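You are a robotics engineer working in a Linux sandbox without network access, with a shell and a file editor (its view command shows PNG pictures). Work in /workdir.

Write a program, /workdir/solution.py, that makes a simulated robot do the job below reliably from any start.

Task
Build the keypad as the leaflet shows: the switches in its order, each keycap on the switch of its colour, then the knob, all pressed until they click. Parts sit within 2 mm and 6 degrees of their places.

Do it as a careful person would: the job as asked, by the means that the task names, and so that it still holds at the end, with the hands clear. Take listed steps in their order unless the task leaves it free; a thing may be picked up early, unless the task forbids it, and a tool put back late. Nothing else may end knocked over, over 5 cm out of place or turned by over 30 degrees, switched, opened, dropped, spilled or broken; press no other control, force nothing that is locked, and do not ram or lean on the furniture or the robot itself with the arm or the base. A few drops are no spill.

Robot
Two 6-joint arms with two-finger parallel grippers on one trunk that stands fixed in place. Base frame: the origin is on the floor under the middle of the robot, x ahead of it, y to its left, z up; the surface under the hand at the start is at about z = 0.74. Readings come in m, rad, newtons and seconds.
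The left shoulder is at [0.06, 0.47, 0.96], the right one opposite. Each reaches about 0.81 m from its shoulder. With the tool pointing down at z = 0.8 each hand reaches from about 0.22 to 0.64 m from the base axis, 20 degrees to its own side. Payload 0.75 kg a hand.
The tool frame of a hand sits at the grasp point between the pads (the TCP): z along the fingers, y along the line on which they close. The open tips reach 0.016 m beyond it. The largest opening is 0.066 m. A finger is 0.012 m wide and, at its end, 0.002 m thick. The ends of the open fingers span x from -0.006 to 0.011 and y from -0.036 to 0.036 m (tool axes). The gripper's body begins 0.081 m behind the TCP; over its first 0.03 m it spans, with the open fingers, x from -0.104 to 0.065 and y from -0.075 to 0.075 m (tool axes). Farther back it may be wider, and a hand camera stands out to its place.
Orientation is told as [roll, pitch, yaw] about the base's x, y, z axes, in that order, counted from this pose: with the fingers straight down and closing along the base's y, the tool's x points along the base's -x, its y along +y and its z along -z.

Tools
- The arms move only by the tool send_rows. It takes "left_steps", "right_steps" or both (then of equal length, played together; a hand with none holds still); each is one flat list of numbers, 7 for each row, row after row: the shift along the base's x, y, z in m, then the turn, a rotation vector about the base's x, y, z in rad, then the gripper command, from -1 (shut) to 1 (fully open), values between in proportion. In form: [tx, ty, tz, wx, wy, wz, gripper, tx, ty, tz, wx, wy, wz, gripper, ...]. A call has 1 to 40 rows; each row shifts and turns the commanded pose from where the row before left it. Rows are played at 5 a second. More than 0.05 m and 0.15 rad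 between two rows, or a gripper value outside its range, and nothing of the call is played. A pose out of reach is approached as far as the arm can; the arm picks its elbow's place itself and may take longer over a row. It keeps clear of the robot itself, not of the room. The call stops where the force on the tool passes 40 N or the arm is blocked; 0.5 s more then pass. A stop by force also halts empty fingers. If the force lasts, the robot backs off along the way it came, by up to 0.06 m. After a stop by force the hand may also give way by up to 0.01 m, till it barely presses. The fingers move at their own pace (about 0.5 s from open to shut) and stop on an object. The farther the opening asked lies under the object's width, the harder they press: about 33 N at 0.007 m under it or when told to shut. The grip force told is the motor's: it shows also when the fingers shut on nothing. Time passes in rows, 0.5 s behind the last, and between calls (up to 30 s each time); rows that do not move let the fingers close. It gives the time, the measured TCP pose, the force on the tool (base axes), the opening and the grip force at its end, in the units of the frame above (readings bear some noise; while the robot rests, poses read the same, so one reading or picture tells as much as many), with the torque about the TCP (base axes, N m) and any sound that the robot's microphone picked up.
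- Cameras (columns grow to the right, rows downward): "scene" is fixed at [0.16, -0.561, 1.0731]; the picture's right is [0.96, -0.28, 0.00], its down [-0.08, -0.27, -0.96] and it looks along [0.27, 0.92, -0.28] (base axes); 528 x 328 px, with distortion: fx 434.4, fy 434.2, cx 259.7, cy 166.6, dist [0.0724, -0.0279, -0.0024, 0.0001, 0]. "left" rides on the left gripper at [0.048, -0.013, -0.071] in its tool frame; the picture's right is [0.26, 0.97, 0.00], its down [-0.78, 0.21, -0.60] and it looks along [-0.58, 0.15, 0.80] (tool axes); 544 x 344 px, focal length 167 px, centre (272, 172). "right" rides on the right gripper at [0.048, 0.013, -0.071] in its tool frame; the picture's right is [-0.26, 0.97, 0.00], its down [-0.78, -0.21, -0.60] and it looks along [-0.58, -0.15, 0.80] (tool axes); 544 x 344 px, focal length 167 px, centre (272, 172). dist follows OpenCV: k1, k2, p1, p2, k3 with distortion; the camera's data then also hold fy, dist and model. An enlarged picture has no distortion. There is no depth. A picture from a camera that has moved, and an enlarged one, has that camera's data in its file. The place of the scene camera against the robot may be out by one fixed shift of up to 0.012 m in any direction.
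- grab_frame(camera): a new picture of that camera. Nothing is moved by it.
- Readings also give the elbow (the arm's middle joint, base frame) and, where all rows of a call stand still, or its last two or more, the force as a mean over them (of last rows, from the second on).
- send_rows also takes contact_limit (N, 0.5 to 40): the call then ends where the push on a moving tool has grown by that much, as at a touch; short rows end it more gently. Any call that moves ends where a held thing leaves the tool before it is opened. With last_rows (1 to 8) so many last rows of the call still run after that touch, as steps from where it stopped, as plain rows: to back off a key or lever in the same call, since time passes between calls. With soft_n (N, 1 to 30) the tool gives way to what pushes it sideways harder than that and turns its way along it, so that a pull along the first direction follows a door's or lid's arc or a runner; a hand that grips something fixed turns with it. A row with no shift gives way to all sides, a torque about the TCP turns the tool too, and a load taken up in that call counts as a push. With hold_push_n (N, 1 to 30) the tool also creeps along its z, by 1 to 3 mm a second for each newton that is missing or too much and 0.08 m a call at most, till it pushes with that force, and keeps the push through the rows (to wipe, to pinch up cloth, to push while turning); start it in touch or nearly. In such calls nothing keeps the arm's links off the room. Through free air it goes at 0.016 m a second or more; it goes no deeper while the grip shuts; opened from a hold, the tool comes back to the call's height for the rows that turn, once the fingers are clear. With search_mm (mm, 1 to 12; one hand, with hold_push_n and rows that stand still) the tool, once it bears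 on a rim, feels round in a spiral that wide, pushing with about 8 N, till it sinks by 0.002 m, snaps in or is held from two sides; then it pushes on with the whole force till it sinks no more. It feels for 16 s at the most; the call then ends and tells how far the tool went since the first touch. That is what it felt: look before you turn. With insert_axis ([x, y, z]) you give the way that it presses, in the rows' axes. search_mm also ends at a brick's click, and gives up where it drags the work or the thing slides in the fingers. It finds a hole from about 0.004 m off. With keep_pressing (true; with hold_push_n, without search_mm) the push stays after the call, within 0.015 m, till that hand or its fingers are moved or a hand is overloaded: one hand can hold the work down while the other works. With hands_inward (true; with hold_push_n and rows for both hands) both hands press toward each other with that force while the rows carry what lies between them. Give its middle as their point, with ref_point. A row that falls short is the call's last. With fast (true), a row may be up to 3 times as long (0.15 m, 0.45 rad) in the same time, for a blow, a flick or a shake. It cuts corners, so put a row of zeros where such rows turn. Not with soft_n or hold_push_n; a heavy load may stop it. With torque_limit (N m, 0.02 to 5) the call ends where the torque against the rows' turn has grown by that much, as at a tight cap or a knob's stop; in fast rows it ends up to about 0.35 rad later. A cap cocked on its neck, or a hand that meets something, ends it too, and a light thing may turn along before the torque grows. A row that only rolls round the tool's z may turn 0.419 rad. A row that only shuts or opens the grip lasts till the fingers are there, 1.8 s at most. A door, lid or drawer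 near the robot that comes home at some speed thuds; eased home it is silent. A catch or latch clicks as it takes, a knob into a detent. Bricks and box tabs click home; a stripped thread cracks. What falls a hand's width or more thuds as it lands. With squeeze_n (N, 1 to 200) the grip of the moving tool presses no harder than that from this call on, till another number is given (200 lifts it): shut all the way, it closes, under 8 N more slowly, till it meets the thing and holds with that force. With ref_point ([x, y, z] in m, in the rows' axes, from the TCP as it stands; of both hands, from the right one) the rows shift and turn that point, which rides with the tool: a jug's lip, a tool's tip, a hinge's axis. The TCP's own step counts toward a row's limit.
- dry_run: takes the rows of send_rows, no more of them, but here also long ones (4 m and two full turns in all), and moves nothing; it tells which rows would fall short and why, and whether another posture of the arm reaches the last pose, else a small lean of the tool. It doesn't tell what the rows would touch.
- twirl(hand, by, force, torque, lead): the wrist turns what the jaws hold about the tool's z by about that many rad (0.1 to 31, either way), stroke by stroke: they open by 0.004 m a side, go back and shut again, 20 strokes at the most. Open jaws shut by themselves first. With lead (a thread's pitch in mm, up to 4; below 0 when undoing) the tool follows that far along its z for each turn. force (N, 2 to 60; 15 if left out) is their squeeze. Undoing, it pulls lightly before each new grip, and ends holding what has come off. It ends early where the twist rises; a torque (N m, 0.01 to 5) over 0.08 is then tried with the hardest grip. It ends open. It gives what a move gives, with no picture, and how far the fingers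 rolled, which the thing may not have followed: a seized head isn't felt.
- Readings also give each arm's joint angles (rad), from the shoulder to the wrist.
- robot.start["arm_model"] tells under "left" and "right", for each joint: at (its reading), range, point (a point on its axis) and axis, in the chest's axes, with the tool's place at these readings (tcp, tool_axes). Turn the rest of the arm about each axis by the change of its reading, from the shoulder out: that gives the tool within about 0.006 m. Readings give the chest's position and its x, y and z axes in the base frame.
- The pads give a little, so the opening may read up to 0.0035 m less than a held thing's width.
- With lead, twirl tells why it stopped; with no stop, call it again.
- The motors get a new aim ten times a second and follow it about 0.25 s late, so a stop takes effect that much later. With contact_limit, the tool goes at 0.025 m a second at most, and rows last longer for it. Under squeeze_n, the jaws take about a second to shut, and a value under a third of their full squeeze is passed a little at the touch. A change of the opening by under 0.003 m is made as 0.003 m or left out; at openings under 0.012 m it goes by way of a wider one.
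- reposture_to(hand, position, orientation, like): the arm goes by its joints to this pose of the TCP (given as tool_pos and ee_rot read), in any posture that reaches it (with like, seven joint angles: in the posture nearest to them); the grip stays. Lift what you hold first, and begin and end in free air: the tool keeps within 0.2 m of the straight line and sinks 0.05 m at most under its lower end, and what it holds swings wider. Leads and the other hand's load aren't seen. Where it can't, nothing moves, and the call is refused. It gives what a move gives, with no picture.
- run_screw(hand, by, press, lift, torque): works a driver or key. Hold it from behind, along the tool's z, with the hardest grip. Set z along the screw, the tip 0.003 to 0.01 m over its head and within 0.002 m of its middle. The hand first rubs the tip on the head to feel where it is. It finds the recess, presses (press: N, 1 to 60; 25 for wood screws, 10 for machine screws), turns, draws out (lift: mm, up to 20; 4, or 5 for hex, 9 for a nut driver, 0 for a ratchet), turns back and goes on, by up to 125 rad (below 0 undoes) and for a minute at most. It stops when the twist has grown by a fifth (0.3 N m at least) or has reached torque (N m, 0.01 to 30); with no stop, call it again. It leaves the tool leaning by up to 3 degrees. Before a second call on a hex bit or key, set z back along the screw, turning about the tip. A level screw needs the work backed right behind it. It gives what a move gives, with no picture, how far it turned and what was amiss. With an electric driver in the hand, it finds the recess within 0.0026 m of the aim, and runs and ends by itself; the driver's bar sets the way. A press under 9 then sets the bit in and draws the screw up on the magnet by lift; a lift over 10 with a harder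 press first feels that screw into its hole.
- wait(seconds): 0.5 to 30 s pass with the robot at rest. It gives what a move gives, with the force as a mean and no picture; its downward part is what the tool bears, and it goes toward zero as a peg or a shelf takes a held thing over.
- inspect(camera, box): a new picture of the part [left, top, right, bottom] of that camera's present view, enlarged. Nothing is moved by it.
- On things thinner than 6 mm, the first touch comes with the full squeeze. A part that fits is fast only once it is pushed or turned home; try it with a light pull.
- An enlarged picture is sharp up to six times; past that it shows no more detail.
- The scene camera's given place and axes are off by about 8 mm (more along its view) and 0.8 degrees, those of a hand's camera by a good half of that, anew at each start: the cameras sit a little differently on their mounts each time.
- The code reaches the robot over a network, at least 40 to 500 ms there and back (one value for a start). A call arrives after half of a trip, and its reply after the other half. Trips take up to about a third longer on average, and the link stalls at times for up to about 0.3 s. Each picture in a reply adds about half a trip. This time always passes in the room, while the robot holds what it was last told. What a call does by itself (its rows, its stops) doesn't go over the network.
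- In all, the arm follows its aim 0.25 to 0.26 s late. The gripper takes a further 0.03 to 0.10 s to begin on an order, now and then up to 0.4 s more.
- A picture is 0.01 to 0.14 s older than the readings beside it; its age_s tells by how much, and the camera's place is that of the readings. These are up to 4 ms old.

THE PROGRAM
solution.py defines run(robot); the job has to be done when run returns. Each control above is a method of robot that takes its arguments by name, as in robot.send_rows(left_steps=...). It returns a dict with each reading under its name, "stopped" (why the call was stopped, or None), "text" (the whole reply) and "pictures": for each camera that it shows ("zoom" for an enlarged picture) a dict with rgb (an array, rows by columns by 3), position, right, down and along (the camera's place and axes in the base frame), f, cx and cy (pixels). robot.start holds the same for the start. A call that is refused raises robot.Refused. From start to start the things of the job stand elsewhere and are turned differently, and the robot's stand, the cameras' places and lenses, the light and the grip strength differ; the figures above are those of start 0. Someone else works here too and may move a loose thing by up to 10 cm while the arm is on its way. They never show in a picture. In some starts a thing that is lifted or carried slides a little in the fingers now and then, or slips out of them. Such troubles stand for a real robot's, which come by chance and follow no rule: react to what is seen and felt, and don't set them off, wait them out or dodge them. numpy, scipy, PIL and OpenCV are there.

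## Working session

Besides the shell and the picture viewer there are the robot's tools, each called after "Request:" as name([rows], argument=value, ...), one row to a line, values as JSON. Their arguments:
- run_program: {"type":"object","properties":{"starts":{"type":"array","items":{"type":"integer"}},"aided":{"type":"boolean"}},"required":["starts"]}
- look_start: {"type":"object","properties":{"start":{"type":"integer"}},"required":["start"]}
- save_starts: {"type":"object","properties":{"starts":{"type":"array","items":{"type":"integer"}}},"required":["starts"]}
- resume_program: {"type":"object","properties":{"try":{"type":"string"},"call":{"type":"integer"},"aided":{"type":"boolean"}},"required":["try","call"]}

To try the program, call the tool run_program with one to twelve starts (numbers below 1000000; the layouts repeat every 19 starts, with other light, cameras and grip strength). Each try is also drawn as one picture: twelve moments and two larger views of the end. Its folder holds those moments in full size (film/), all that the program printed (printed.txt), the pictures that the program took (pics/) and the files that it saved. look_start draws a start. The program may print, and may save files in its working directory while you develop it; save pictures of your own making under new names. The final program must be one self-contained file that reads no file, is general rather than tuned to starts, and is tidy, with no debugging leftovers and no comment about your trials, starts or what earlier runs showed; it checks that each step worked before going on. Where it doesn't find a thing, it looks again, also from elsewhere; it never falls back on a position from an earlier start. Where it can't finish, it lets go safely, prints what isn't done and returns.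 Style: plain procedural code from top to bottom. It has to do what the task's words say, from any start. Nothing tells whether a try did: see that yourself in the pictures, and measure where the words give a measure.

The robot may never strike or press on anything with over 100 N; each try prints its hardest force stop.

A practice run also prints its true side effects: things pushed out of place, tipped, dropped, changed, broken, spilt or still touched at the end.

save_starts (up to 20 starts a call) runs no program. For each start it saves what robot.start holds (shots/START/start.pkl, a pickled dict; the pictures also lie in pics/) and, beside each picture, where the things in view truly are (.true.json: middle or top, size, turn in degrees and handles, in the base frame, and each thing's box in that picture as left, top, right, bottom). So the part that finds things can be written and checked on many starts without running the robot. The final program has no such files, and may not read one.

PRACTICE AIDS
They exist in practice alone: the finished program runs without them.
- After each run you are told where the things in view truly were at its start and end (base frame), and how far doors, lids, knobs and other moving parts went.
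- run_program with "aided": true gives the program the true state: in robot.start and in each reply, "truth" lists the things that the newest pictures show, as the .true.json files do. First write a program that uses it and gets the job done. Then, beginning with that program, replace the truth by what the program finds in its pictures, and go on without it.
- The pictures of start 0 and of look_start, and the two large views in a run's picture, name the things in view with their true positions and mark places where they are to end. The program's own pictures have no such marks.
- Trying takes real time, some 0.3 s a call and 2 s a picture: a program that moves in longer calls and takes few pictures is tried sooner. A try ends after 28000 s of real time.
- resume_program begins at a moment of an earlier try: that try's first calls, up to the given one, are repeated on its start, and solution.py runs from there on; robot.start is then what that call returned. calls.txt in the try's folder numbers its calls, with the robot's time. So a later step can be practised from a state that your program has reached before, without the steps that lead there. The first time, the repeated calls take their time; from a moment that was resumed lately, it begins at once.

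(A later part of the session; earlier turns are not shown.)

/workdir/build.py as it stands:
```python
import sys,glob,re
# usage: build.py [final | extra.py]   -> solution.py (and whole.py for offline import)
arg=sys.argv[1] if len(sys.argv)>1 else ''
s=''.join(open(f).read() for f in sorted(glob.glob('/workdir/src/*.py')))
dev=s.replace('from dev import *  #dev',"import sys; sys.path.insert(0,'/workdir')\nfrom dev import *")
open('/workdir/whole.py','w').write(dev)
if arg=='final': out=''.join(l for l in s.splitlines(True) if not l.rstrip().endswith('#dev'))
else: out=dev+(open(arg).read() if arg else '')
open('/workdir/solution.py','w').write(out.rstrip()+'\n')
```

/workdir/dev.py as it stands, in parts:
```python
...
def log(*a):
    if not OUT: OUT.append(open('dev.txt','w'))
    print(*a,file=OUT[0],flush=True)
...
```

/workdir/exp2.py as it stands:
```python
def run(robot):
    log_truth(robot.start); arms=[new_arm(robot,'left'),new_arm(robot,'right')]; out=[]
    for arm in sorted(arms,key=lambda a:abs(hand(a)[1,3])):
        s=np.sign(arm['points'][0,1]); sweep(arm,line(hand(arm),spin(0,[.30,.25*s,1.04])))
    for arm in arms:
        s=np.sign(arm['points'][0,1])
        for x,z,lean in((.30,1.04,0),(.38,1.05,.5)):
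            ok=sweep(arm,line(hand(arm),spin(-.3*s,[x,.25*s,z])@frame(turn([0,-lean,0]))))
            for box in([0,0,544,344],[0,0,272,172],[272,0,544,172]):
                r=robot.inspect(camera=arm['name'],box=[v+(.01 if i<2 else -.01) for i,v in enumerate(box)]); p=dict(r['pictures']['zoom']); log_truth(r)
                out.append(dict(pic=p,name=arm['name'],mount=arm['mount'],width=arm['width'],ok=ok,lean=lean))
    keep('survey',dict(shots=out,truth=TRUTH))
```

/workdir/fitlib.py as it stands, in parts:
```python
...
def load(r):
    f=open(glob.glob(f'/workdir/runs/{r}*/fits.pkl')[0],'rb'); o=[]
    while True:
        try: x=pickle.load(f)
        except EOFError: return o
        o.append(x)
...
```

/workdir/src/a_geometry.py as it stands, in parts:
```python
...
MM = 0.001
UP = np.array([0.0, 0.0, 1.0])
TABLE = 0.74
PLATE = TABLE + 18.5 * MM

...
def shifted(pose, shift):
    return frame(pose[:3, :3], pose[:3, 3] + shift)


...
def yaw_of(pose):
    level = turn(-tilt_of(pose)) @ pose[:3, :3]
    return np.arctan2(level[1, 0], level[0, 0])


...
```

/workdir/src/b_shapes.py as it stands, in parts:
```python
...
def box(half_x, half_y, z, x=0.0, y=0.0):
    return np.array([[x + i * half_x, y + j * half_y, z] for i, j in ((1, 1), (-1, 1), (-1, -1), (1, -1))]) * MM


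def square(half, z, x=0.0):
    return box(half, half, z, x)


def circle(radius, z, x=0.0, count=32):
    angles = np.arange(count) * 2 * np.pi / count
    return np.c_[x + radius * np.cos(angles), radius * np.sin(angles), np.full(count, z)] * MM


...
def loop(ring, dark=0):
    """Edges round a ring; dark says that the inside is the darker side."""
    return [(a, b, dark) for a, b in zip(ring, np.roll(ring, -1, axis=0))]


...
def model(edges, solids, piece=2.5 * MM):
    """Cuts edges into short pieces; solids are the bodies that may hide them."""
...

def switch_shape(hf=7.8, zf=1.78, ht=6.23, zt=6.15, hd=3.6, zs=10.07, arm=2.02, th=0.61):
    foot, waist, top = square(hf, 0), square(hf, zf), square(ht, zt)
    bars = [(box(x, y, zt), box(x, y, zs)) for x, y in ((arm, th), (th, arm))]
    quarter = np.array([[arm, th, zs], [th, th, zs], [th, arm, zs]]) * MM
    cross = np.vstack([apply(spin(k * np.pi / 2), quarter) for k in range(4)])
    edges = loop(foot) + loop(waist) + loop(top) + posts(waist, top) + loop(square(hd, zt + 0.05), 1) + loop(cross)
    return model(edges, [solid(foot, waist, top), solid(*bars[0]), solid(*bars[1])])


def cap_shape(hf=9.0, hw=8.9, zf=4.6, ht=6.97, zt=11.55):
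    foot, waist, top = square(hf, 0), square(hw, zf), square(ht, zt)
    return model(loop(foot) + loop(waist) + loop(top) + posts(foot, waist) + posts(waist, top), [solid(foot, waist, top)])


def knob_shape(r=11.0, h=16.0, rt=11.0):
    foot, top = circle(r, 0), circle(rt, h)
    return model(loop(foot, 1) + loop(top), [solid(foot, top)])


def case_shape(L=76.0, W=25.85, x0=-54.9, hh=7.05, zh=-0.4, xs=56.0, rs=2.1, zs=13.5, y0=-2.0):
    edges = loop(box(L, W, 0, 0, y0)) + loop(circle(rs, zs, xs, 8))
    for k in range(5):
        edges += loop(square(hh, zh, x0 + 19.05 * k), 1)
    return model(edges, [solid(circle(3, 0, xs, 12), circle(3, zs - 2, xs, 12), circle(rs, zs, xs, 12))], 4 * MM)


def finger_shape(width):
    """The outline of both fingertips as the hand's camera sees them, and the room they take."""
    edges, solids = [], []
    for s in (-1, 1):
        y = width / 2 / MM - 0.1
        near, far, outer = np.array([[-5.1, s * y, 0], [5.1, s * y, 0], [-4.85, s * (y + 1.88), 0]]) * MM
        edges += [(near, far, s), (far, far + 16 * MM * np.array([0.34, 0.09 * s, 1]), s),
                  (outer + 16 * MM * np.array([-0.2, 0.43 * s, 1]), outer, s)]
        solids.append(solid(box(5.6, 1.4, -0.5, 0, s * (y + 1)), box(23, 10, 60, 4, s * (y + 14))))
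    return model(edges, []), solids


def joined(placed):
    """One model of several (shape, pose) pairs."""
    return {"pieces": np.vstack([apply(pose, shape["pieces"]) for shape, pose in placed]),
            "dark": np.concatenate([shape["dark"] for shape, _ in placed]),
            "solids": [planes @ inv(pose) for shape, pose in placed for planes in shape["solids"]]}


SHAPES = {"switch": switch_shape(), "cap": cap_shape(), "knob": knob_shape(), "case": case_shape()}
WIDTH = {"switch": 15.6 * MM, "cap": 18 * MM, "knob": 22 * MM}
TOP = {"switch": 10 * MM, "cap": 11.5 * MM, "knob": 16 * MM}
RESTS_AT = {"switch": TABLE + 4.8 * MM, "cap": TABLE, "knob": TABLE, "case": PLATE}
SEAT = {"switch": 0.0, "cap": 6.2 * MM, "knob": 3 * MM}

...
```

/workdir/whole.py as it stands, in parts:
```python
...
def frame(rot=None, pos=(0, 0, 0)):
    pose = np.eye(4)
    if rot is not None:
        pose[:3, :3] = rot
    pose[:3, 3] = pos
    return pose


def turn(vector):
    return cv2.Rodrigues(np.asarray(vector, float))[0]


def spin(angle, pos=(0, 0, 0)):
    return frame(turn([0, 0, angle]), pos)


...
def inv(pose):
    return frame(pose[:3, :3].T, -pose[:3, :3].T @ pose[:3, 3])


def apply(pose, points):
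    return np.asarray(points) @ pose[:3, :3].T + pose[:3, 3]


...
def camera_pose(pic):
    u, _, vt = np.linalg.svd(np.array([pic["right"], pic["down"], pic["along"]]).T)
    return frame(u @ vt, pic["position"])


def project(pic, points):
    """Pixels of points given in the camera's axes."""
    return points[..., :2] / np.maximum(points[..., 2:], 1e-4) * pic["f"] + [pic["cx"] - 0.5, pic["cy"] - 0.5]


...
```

View /workdir/tmp/t.png

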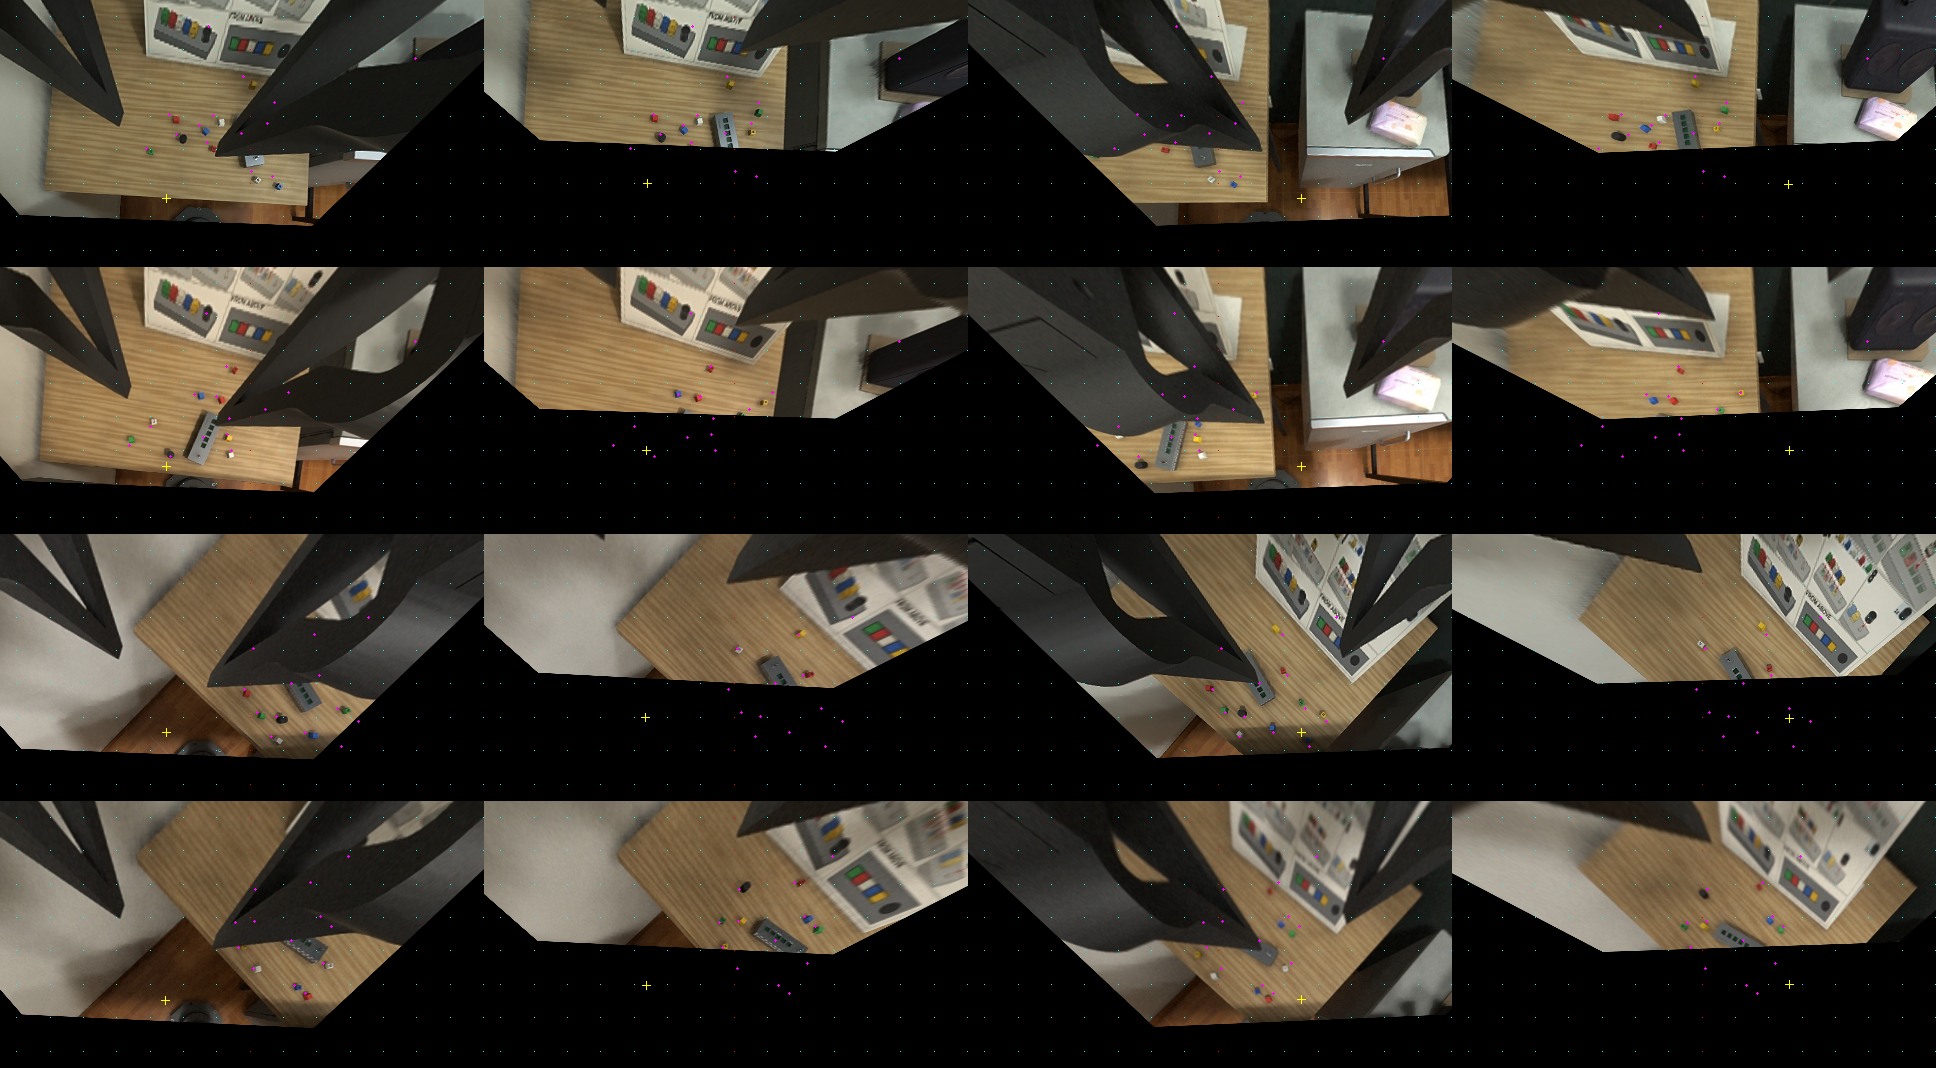

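```bash
cd /workdir && python3 - <<'EOF'
import pickle,cv2,numpy as np, whole as S
ims=[]
V,U=np.mgrid[0.33:-.05:-.0005,-.25:.25:.0005]
for s,i in ((109,3),(101,3),(108,9),(104,0)):
    d=pickle.load(open(f'runs/020_start{s}/survey.pkl','rb')); t=d['truth']['keypad leaflet']
    B=S.spin(np.radians(t['yaw']),[*t['centre'][:2],.74])@S.frame(S.turn([np.radians(63.2),0,0]),[0,-.0965,0])
    out=None
    for j in (i,i+1,i+2):
        p=d['shots'][j]['pic']; C=S.camera_pose(p)
        uv=S.project(p,S.apply(S.inv(C)@B,np.stack([U,V,U*0],-1))).astype(np.float32)
        im=cv2.remap(p['rgb'][:,:,::-1],uv,None,cv2.INTER_CUBIC); ok=((uv>1)&(uv<[542,342])).all(-1)
        out=im if out is None else np.where(ok[...,None],im,out)
    ims.append(out)
cv2.imwrite('tmp/t.png',np.vstack([np.hstack(ims[:2]),np.hstack(ims[2:])]))
EOF
```

```text
(no output)
```

View /workdir/tmp/t.png

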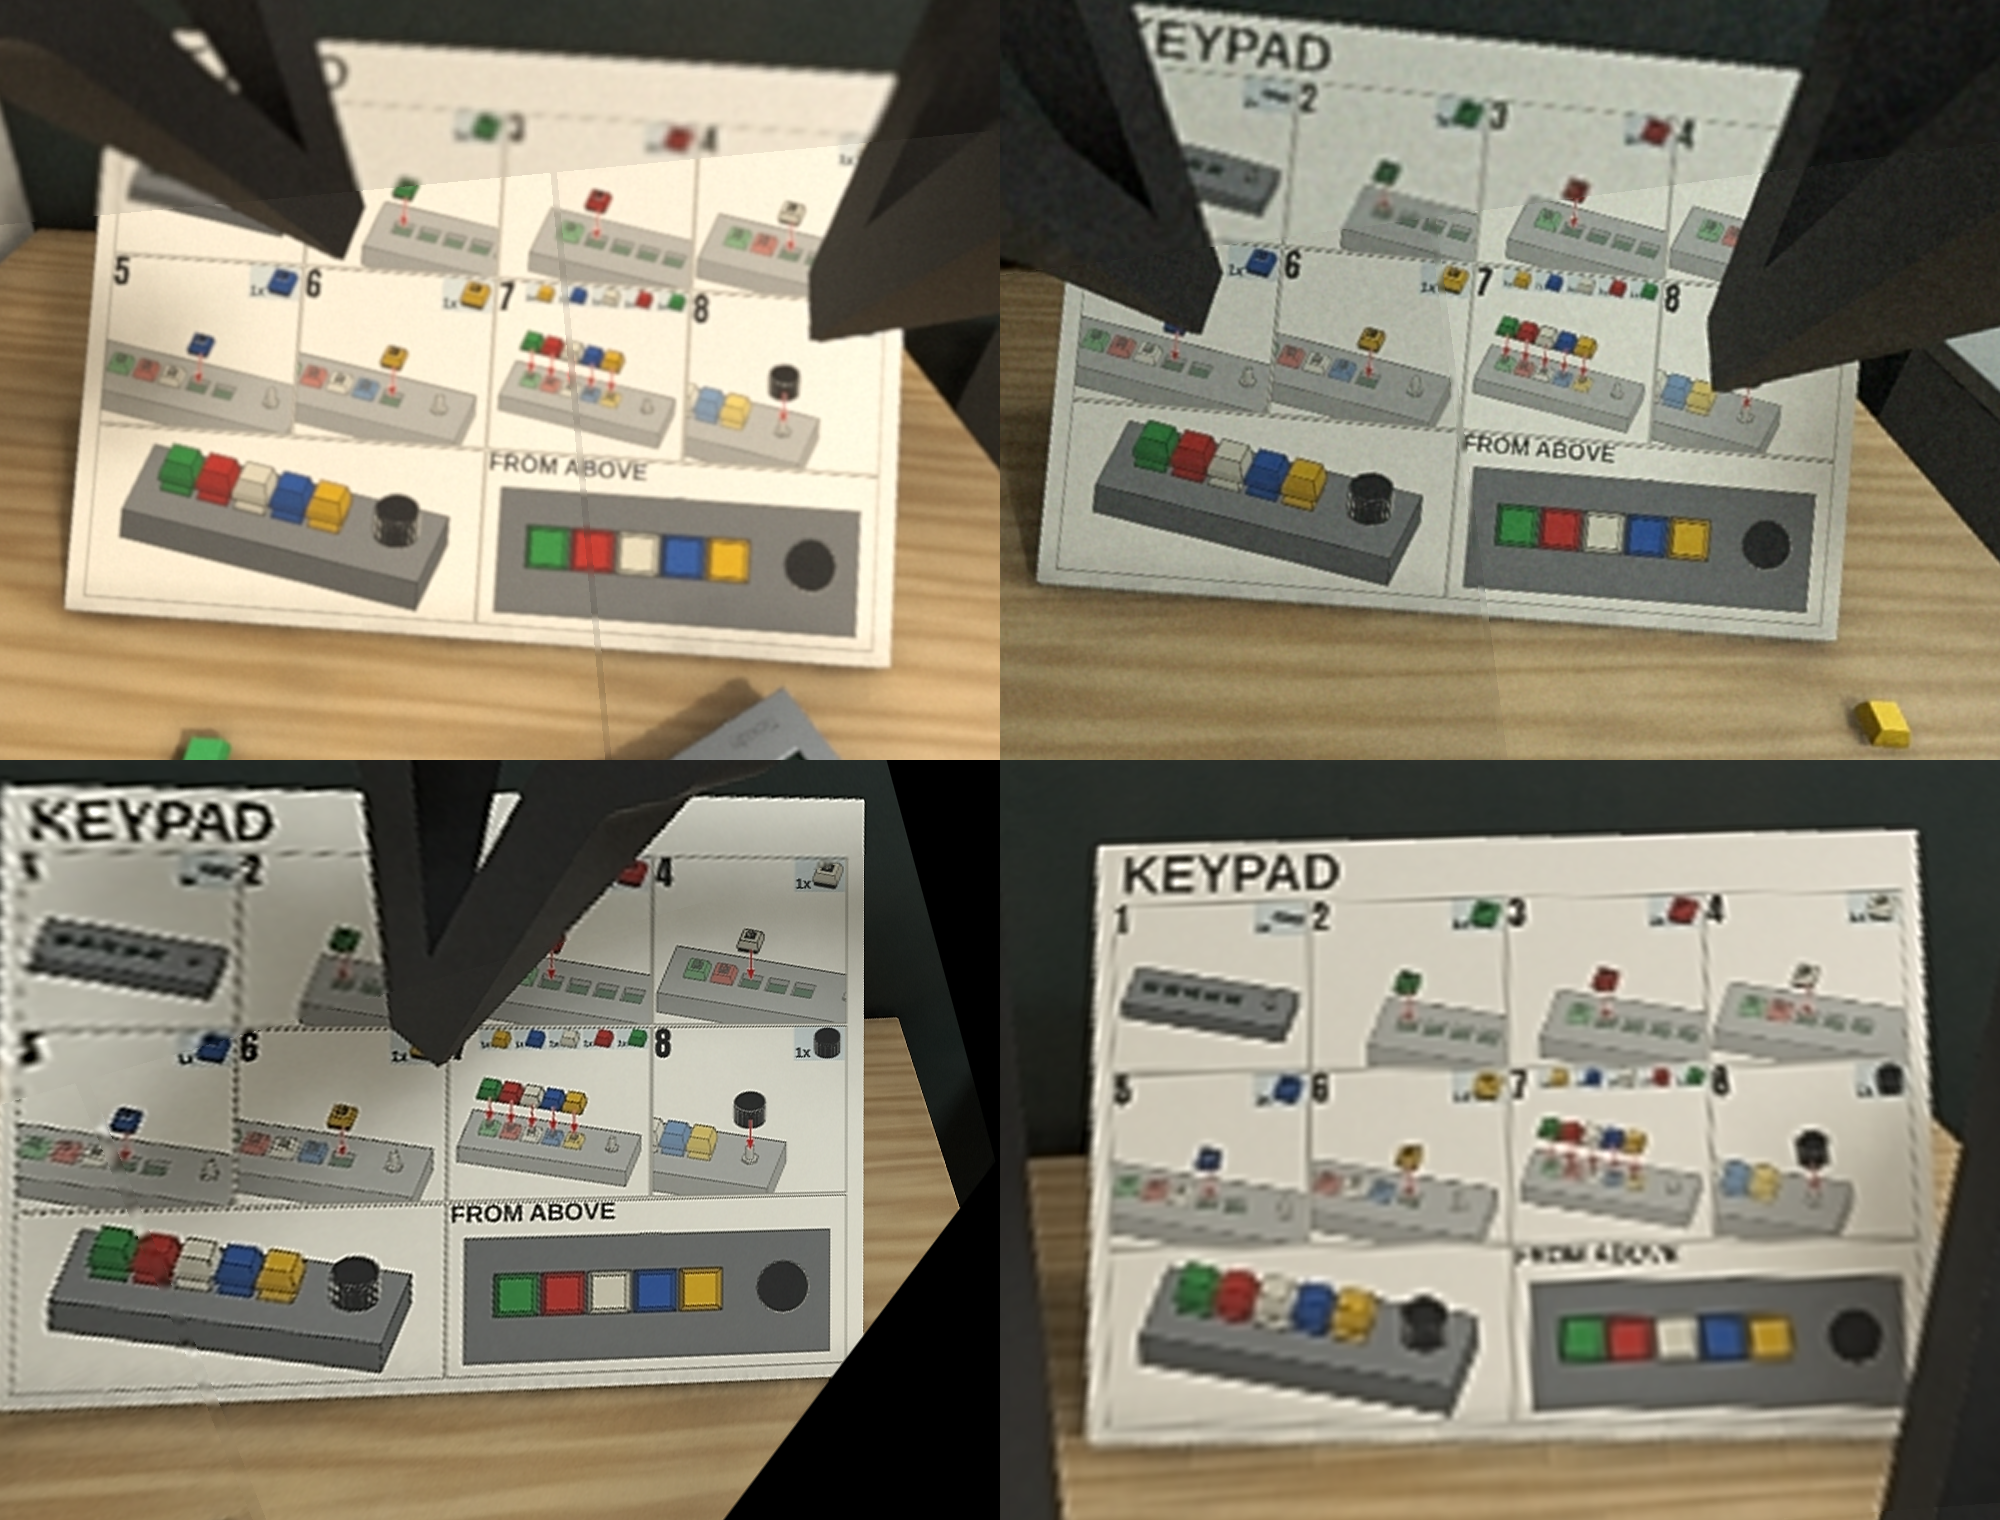

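```bash
cd /workdir
python3 - <<'EOF'
import pickle,cv2,numpy as np, whole as S,glob
H=np.zeros((500,700,3)); N=np.zeros((500,700))
for f in sorted(glob.glob('runs/020*/survey.pkl')):
    d=pickle.load(open(f,'rb')); o=[]
    for i,x in enumerate(d['shots']):
        if i%3==0: continue
        im=cv2.GaussianBlur(x['pic']['rgb'].astype(np.float32),(0,0),.7); L=np.log(im+8); a,b=L[...,0]-L[...,1],L[...,1]-L[...,2]
        m=(a>.03)&(a<.42)&(b>.27)&(b<.75)&(im[...,1]>50)
        if m.mean()<.15: continue
        wa,wb=np.median(a[m]),np.median(b[m]); o.append(f'{wa:.2f},{wb:.2f},{np.median(im[m][:,1]):.0f}')
        u=((a-wa+1.4)*250).astype(int).clip(0,699); v=((1.0-(b-wb))*200).astype(int).clip(0,499)
        np.add.at(H,(v,u),im[...,::-1]); np.add.at(N,(v,u),1)
    print(f[9:18],' '.join(o))
im=(H/np.maximum(N,1)[...,None]*1.3).clip(0,255).astype(np.uint8); den=(np.log1p(N)*28).clip(0,255).astype(np.uint8)
den=cv2.applyColorMap(den,cv2.COLORMAP_JET)
for g in (im,den):
    for a in np.arange(-1,1.1,.5):
        for b in np.arange(-1.5,1.1,.5): cv2.drawMarker(g,(int((a+1.4)*250),int((1-b)*200)),(255,255,255),0,8)
cv2.imwrite('tmp/t.png',np.hstack([im,den]))
EOF
```

```text
start100/ 0.14,0.33,126 0.15,0.36,111 0.13,0.32,125 0.14,0.36,103 0.36,0.51,90 0.15,0.36,119 0.15,0.36,117
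start101/ 0.14,0.32,90 0.14,0.34,108 0.14,0.35,113 0.34,0.46,75 0.14,0.34,131 0.14,0.34,147
start102/ 0.15,0.30,122 0.15,0.32,108 0.14,0.29,107 0.15,0.33,103 0.39,0.49,77 0.19,0.37,109 0.19,0.36,106
start103/ 0.20,0.34,152 0.22,0.40,128 0.20,0.36,151 0.22,0.41,128 0.38,0.48,98 0.18,0.37,153 0.17,0.37,132
start104/ 0.16,0.31,128 0.17,0.35,133 0.15,0.30,136 0.17,0.35,130 0.35,0.46,82 0.14,0.31,147 0.13,0.31,143
start108/ 0.20,0.33,111 0.20,0.33,108 0.15,0.31,139 0.17,0.33,103 0.15,0.32,128 0.17,0.33,111
start109/ 0.19,0.32,148 0.21,0.38,122 0.19,0.33,165 0.21,0.39,145 0.37,0.48,91 0.16,0.35,136 0.15,0.35,147
start112/ 0.19,0.35,115 0.20,0.36,106 0.18,0.33,126 0.20,0.34,110 0.18,0.34,128 0.20,0.34,104
```

View /workdir/tmp/t.png

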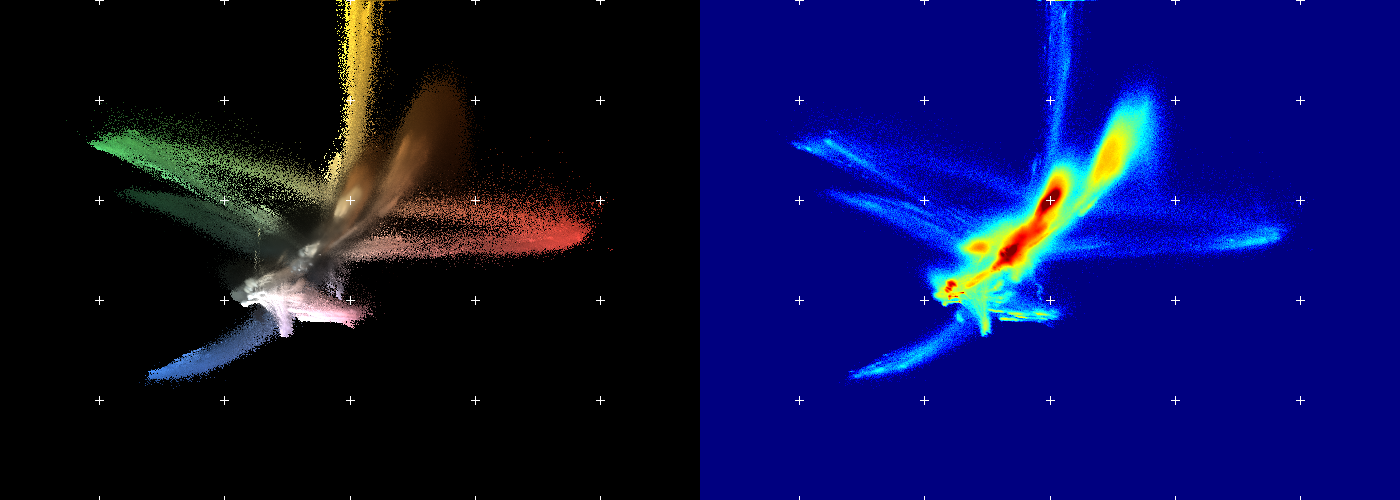

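```bash
cd /workdir && python3 - <<'EOF'
import pickle,numpy as np
np.set_printoptions(precision=3,suppress=True)
d=pickle.load(open('shots/0/start.pkl','rb'))
for n in('left','right'):
    m=d['arm_model'][n]
    for k in m: print(n,k,np.array(m[k]).round(3).tolist())
EOF
python3 - <<'EOF'
import re
p='/workdir/src/a_geometry.py'; s=open(p).read(); s=s.replace('18.5 * MM','19 * MM'); open(p,'w').write(s)
p='/workdir/src/b_shapes.py'; s=open(p).read()
s=s.replace('hf=7.8, zf=1.78, ht=6.23, zt=6.15, hd=3.6, zs=10.07, arm=2.02, th=0.61','hf=7.83, zf=1.79, ht=6.26, zt=6.18, hd=3.62, zs=10.11, arm=2.03, th=0.61')
s=s.replace('hf=9.0, hw=8.9, zf=4.6, ht=6.97, zt=11.55','hf=8.85, hw=8.75, zf=4.52, ht=6.85, zt=11.35')
s=s.replace('r=11.0, h=16.0, rt=11.0','r=10.96, h=15.94, rt=10.96')
s=s.replace('TABLE + 4.8 * MM','TABLE + 4.95 * MM').replace('"cap": 6.2 * MM, "knob": 3 * MM','"cap": 7 * MM, "knob": 1.8 * MM')
s=s.replace('''def finger_shape(width):''','''def leaflet_shape():
    """The lower edge of the leaning leaflet and its view of the keypad from above."""
    edges = [(np.array([-0.05, 0, 0]), np.array([0.21, 0, 0]), 0)] + loop(box(92, 31.5, 0, 101, 44.7), 1)
    edges += loop(circle(13, 0, 169, 12) + [0, 47.1 * MM, 0], 1)
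    for point in PRINTED_KEYS:
        edges += loop(square(10.8, 0) + point)
    return joined([(model(edges, [], 10 * MM), BOARD)])


def finger_shape(width):''')
s=s.replace('''SHAPES = {"switch": switch_shape(), "cap": cap_shape(), "knob": knob_shape(), "case": case_shape()}''','''BOARD = frame(turn([np.radians(63.2), 0, 0]))
PRINTED_KEYS = np.array([[34.6 + 23.05 * k, 47.1, 0] for k in range(5)]) * MM
SHAPES = {"switch": switch_shape(), "cap": cap_shape(), "knob": knob_shape(), "case": case_shape(), "leaflet": leaflet_shape()}''')
s=s.replace('"case": PLATE}','"case": PLATE, "leaflet": TABLE}')
open(p,'w').write(s)
EOF
cat > src/f_find.py <<'EOF'


# ---------------------------------------------------------------- finding things by their colours

CELL = 2 * MM
GRID = np.stack(np.mgrid[0.1:0.9:CELL, -0.6:0.6:CELL], axis=-1)
WOOD = (0.17, 0.34)
HUES = {"wood": (0, 0), "floor": (0.27, 0.3), "neutral": (-0.14, -0.27),
        "green": (-0.7, 0.15), "red": (0.65, -0.15), "blue": (-0.55, -0.7), "yellow": (0.02, 0.7)}
VIVID = ("green", "red", "blue", "yellow")


def blur(image, cells):
    return cv2.GaussianBlur(image.astype(np.float32), (0, 0), cells)


def colour_masks(pic):
    """Sorts the pixels by colour. Hues are log ratios of red, green and blue, counted from the table's wood."""
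    logs = np.log(pic["smooth"] + 8)
    hue = logs[..., :2] - logs[..., 1:]
    wood = np.linalg.norm(hue - WOOD, axis=2) < 0.12
    hue -= np.median(hue[wood], axis=0) if wood.mean() > 0.05 else WOOD
    nearest = np.argmin([np.linalg.norm(hue - centre, axis=2) for centre in HUES.values()], axis=0)
    masks = {name: nearest == index for index, name in enumerate(HUES)}
    light = logs.mean(axis=2)
    light -= blur(light * masks["wood"] + 0.001 * light.mean(), 25) / blur(masks["wood"] + 0.001, 25)
    masks["white"] = masks["neutral"] & (light > 0.05)
    masks["black"] = masks["neutral"] & (light < -0.6)
    masks["grey"] = masks["neutral"] & ~masks["black"]
    masks["vivid"] = np.any([masks[name] for name in VIVID], axis=0)
    return masks


def top_view(pic, camera, masks, height):
    """The masks laid on a level plane."""
    points = apply(inv(camera), np.dstack([GRID, np.full(GRID.shape[:2], height)]))
    pixels = project(pic, points).clip(-9, 9999).astype(np.float32)
    return {name: cv2.remap(mask.astype(np.uint8), pixels, None, cv2.INTER_NEAREST) for name, mask in masks.items()}


def find_spots(view):
    """Patches of a part's size that lie on the wood, as (colour, place) pairs."""
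    spots, on_wood = [], blur(view["wood"], 12)
    for hue in VIVID + ("neutral",):
        patches = cv2.morphologyEx(view[hue], cv2.MORPH_OPEN, np.ones((3, 3)))
        count, labels, stats, _ = cv2.connectedComponentsWithStats(cv2.dilate(patches, np.ones((3, 3))))
        for label in range(1, count):
            patch = (labels == label) & (patches > 0)
            if 22 < patch.sum() < 330 and stats[label, 2:4].max() < 30 and on_wood[patch].mean() > 0.35:
                colour = hue if hue in VIVID else max(("white", "black"), key=lambda name: view[name][patch].sum())
                spots.append((colour, np.append(GRID[patch].mean(axis=0), TABLE)))
    return spots


def find_pattern(view, marks, yaws):
    """The pose at which marks (mm) lie best on their colours, and the product of the shares that do."""
    maps = {colour: blur(view[colour], 1.5) for colour in marks}
    best = (0, None)
    for yaw in yaws:
        score = 1
        for colour, points in marks.items():
            kernel = np.zeros((201, 201), np.float32)
            cells = (np.array(points) @ turn([0, 0, yaw])[:2, :2].T * MM / CELL).round().astype(int) + 100
            kernel[tuple(cells.T)] = 1 / len(points)
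            score = score * cv2.filter2D(maps[colour], -1, kernel, borderType=cv2.BORDER_CONSTANT)
        if score.max() > best[0]:
            best = (score.max(), spin(yaw, [*GRID.reshape(-1, 2)[score.argmax()], TABLE]))
    return best


def find_case(pic, camera, masks):
    rims = [(x, y) for x in range(-70, 71, 14) for y in (-1, 1)]
    marks = {"grey": [(x, y * side) for x, side in rims for y in (16, 22)],
             "wood": [(x, 38 * side) for x, side in rims] + [(x, y) for x in (-92, -84, 84, 92) for y in (-16, 0, 16)]}
    score, pose = find_pattern(top_view(pic, camera, masks, TABLE + 0.01), marks, np.radians(range(0, 180, 5)))
    log("  find_case", round(float(score), 2), pose is not None and (pose[:2, 3] * 1000, round(np.degrees(yaw_of(pose)))))  #dev
    return shifted(pose, (PLATE - TABLE) * UP) if score > 0.5 else None


def find_leaflet(pic, camera, masks):
    middle = apply(BOARD, PRINTED_KEYS[2])
    marks = {"vivid": [(23 * k + x, 0) for k in range(-2, 3) for x in (-5, 5)], "black": [(83, 0), (93, 0)],
             "neutral": [(x, y) for x in range(-46, 93, 23) for y in (-22, 22)] + [(-68, 0), (66, 0)]}
    score, pose = find_pattern(top_view(pic, camera, masks, TABLE + middle[2]), marks, np.radians(range(-180, 1, 5)))
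    log("  find_leaflet", round(float(score), 2), pose is not None and (pose[:2, 3] * 1000, round(np.degrees(yaw_of(pose)))))  #dev
    return pose @ frame(None, middle * [-1, -1, 0]) if score > 0.3 else None
EOF
python3 build.py exp2.py; cat > t_find.py <<'EOF'
import pickle,cv2,numpy as np, whole as S,glob,time,sys
S.log=lambda *a: L.append(' '.join(map(str,a)))
COL=dict(wood=(90,140,180),floor=(20,50,90),neutral=(128,128,128),green=(0,200,0),red=(0,0,255),blue=(255,60,0),yellow=(0,230,255),white=(255,255,255),black=(30,30,30))
ims=[]
for f in sorted(glob.glob('runs/020*/survey.pkl')):
    d=pickle.load(open(f,'rb')); T=d['truth']; print(f[9:18],T['keypad case']['centre'][:2],T['keypad case']['yaw'],T['keypad leaflet']['yaw'])
    for i,x in enumerate(d['shots']):
        if i%3: continue
        L=[]; p=x['pic']; p['smooth']=S.blur(p['rgb'],.7); C=S.camera_pose(p); t=time.time()
        m=S.colour_masks(p); v=S.top_view(p,C,m,.748); sp=S.find_spots(v); t1=time.time(); c=S.find_case(p,C,m); l=S.find_leaflet(p,C,m)
        bad=[(c_,q[:2].round(2)) for c_,q in sp if not any((c_ in n or (c_=='black' and 'knob' in n)) and np.linalg.norm(q[:2]-t_['centre'][:2])<.06 for n,t_ in T.items())]
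        print('  ',i,len(sp),'bad',bad,*L,round(t1-t,2),round(time.time()-t1,2))
        im=np.zeros(v['wood'].shape+(3,),np.uint8)
        for k,c_ in COL.items(): im[v[k]>0]=c_
        for c_,q in sp: cv2.circle(im,(int((q[1]+.6)/.002),int((q[0]-.1)/.002)),12,(255,0,255),1)
        ims.append(im[::-1,::-1])
cv2.imwrite('tmp/t.png',cv2.resize(np.vstack([np.hstack(ims[i:i+4]) for i in (0,12,20,28)]),None,fx=.8,fy=.8,interpolation=cv2.INTER_AREA))
EOF
python3 t_find.py | sed 's/array//g;s/np.float64//g' | cut -c1-260
```

```text
left at [0.279, 0.096, 0.0, 1.688, 0.001, 1.378, 0.277]
left range [[-3.054, 3.054], [-1.815, 1.222], [0.0, 0.0], [0.035, 3.107], [-3.054, 3.054], [-1.833, 2.199], [-3.054, 3.054]]
left point [[0.06, 0.47, -0.048], [0.06, 0.47, 0.0], [0.06, 0.47, 0.0], [0.145, 0.446, 0.293], [0.333, 0.392, 0.25], [0.427, 0.365, 0.229], [0.424, 0.366, 0.125]]
left axis [[0.0, 0.0, -1.0], [0.275, 0.962, 0.0], [0.0, 0.0, 0.0], [0.275, 0.962, 0.0], [-0.94, 0.269, 0.212], [0.275, 0.962, -0.001], [0.021, -0.005, 1.0]]
start100/ [0.45, 0.027] -167.0 -97.0
   0 11 bad [('white', ([ 0.3 , -0.09])), ('black', ([0.45, 0.13]))]   find_case 0.49 (([748., 286.]), 0)   find_leaflet 0.66 (([668.,  22.]), -100) 0.11 1.79
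   3 7 bad []   find_case 0.54 (([482.,  30.]), 10)   find_leaflet 0.53 (([670.,  42.]), -100) 0.1 1.77
   6 4 bad [('white', ([0.21, 0.14]))]   find_case 0.59 (([688., -50.]), 170)   find_leaflet 0.12 (([408.,  80.]), -65) 0.09 1.69
   9 8 bad []   find_case 0.59 (([474.,  50.]), 10)   find_leaflet 0.61 (([668.,  54.]), -100) 0.11 1.8
start101/ [0.365, 0.163] -172.0 -96.0
   0 9 bad []   find_case 0.95 (([392., 196.]), 5)   find_leaflet 0.64 (([582., 140.]), -100) 0.1 1.68
   3 3 bad []   find_case 0.49 (([620., 364.]), 80)   find_leaflet 0.67 (([580., 134.]), -100) 0.08 1.73
   6 9 bad [('white', ([ 0.2 , -0.36])), ('black', ([ 0.39, -0.2 ]))]   find_case 0.54 (([314., 120.]), 10)   find_leaflet 0.25 (([594., 328.]), -105) 0.1 1.77
   9 3 bad [('black', ([0.41, 0.24]))]   find_case 0.49 (([594., -24.]), 175)   find_leaflet 0.53 (([554.,  86.]), -95) 0.09 1.83
start102/ [0.456, 0.06] -113.0 -81.0
   0 10 bad [('white', ([0.42, 0.2 ]))]   find_case 0.52 (([610., 240.]), 105)   find_leaflet 0.62 (([672.,  20.]), -80) 0.09 1.84
   3 10 bad [('black', ([ 0.47, -0.16])), ('white', ([ 0.83, -0.33])), ('white', ([ 0.87, -0.39])), ('white', ([ 0.89, -0.53])), ('white', ([ 0.89, -0.44]))]   find_case 0.83 (([462.,  36.]), 75)   find_leaflet 0.48 (([674.,  12.]), -80) 0.1 1.85
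   6 10 bad [('white', ([ 0.45, -0.13]))]   find_case 0.51 (([656., -30.]), 100)   find_leaflet 0.53 (([666., 324.]), -120) 0.1 1.76
   9 9 bad [('black', ([ 0.44, -0.18])), ('white', ([0.86, 0.42])), ('white', ([0.89, 0.42])), ('white', ([0.89, 0.37]))]   find_case 0.79 (([456.,  70.]), 70)   find_leaflet 0.68 (([656.,  38.]), -80) 0.1 1.81
start103/ [0.338, 0.14] 163.0 -99.0
   0 8 bad []   find_case 0.81 (([336., 136.]), 160)   find_leaflet 0.66 (([622.,  22.]), -105) 0.1 1.81
   3 7 bad [('black', ([0.42, 0.14])), ('white', ([ 0.77, -0.47])), ('white', ([ 0.78, -0.46])), ('white', ([ 0.79, -0.38]))]   find_case 0.6 (([624., -72.]), 140)   find_leaflet 0.64 (([622.,  48.]), -105) 0.1 1.75
   6 7 bad [('white', ([ 0.2 , -0.32])), ('white', ([ 0.2 , -0.35]))]   find_case 0.7 (([318., 140.]), 165)   find_leaflet 0.24 (([346., 100.]), -15) 0.09 1.79
   9 6 bad [('white', ([0.73, 0.09]))]   find_case 0.48 (([690., -50.]), 175)   find_leaflet 0.63 (([618.,  66.]), -95) 0.1 1.85
start104/ [0.455, 0.181] -175.0 -96.0
   0 8 bad []   find_case 0.96 (([446., 176.]), 5)   find_leaflet 0.7 (([610., 116.]), -95) 0.11 1.83
   3 4 bad [('white', ([ 0.88, -0.53]))]   find_case 0.55 (([480., 184.]), 5)   find_leaflet 0.72 (([608., 124.]), -95) 0.1 1.71
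   6 7 bad [('blue', ([0.34, 0.2 ])), ('blue', ([0.4 , 0.34])), ('white', ([0.35, 0.22]))]   find_case 0.48 (([ 370., -284.]), 175)   find_leaflet 0.35 (([692., 378.]), -135) 0.1 1.61
   9 5 bad [('yellow', ([0.55, 0.35])), ('black', ([ 0.43, -0.16]))]   find_case 0.5 (([654.,  24.]), 165)   find_leaflet 0.48 (([638., 154.]), -100) 0.09 1.53
start108/ [0.402, -0.124] 28.0 -139.0
   0 6 bad []   find_case 0.43 (([ 344., -174.]), 35)   find_leaflet 0.36 (([ 666., -292.]), -50) 0.07 1.58
   3 3 bad []   find_case 0.49 (([ 652., -202.]), 50)   find_leaflet 0.38 (([ 698., -260.]), -55) 0.09 1.55
   6 11 bad [('green', ([ 0.37, -0.13]))]   find_case 0.51 (([ 412., -112.]), 30)   find_leaflet 0.55 (([ 698., -200.]), -145) 0.11 1.56
   9 4 bad [('black', ([0.84, 0.23]))]   find_case 0.51 (([776., 312.]), 80)   find_leaflet 0.72 (([ 526., -344.]), -140) 0.09 1.57
start109/ [0.421, 0.156] 118.0 -91.0
   0 10 bad []   find_case 0.81 (([424., 168.]), 115)   find_leaflet 0.57 (([526., 170.]), -95) 0.09 1.61
   3 2 bad [('white', ([ 0.85, -0.27]))]   find_case 0.48 (([546., 414.]), 85)   find_leaflet 0.66 (([530., 176.]), -95) 0.08 1.61
   6 9 bad [('white', ([ 0.2 , -0.34])), ('black', ([0.9 , 0.08]))]   find_case 0.41 (([356., 190.]), 40)   find_leaflet 0.12 (([402., 212.]), -50) 0.08 1.58
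   9 2 bad [('white', ([0.86, 0.45]))]   find_case 0.5 (([568.,  66.]), 5)   find_leaflet 0.56 (([520., 178.]), -90) 0.09 1.62
start112/ [0.432, -0.124] -122.0 -132.0
   0 5 bad []   find_case 0.42 (([ 404., -186.]), 60)   find_leaflet 0.09 (([438.,  24.]), -25) 0.1 1.78
   3 8 bad [('white', ([ 0.49, -0.2 ]))]   find_case 0.58 (([ 432., -136.]), 60)   find_leaflet 0.53 (([ 568., -332.]), -130) 0.1 1.58
   6 11 bad [('white', ([ 0.19, -0.08])), ('white', ([0.2 , 0.21])), ('white', ([ 0.48, -0.19]))]   find_case 0.49 (([726., -76.]), 40)   find_leaflet 0.52 (([ 556., -276.]), -130) 0.09 1.5
   9 6 bad []   find_case 0.53 (([780., 314.]), 75)   find_leaflet 0.64 (([ 568., -292.]), -130) 0.08 1.64Traceback (most recent call last):
  File "<stdin>", line 6, in <module>
numpy._core._exceptions._UFuncOutputCastingError: Cannot cast ufunc 'multiply' output from dtype('float64') to dtype('bool') with casting rule 'same_kind'
```

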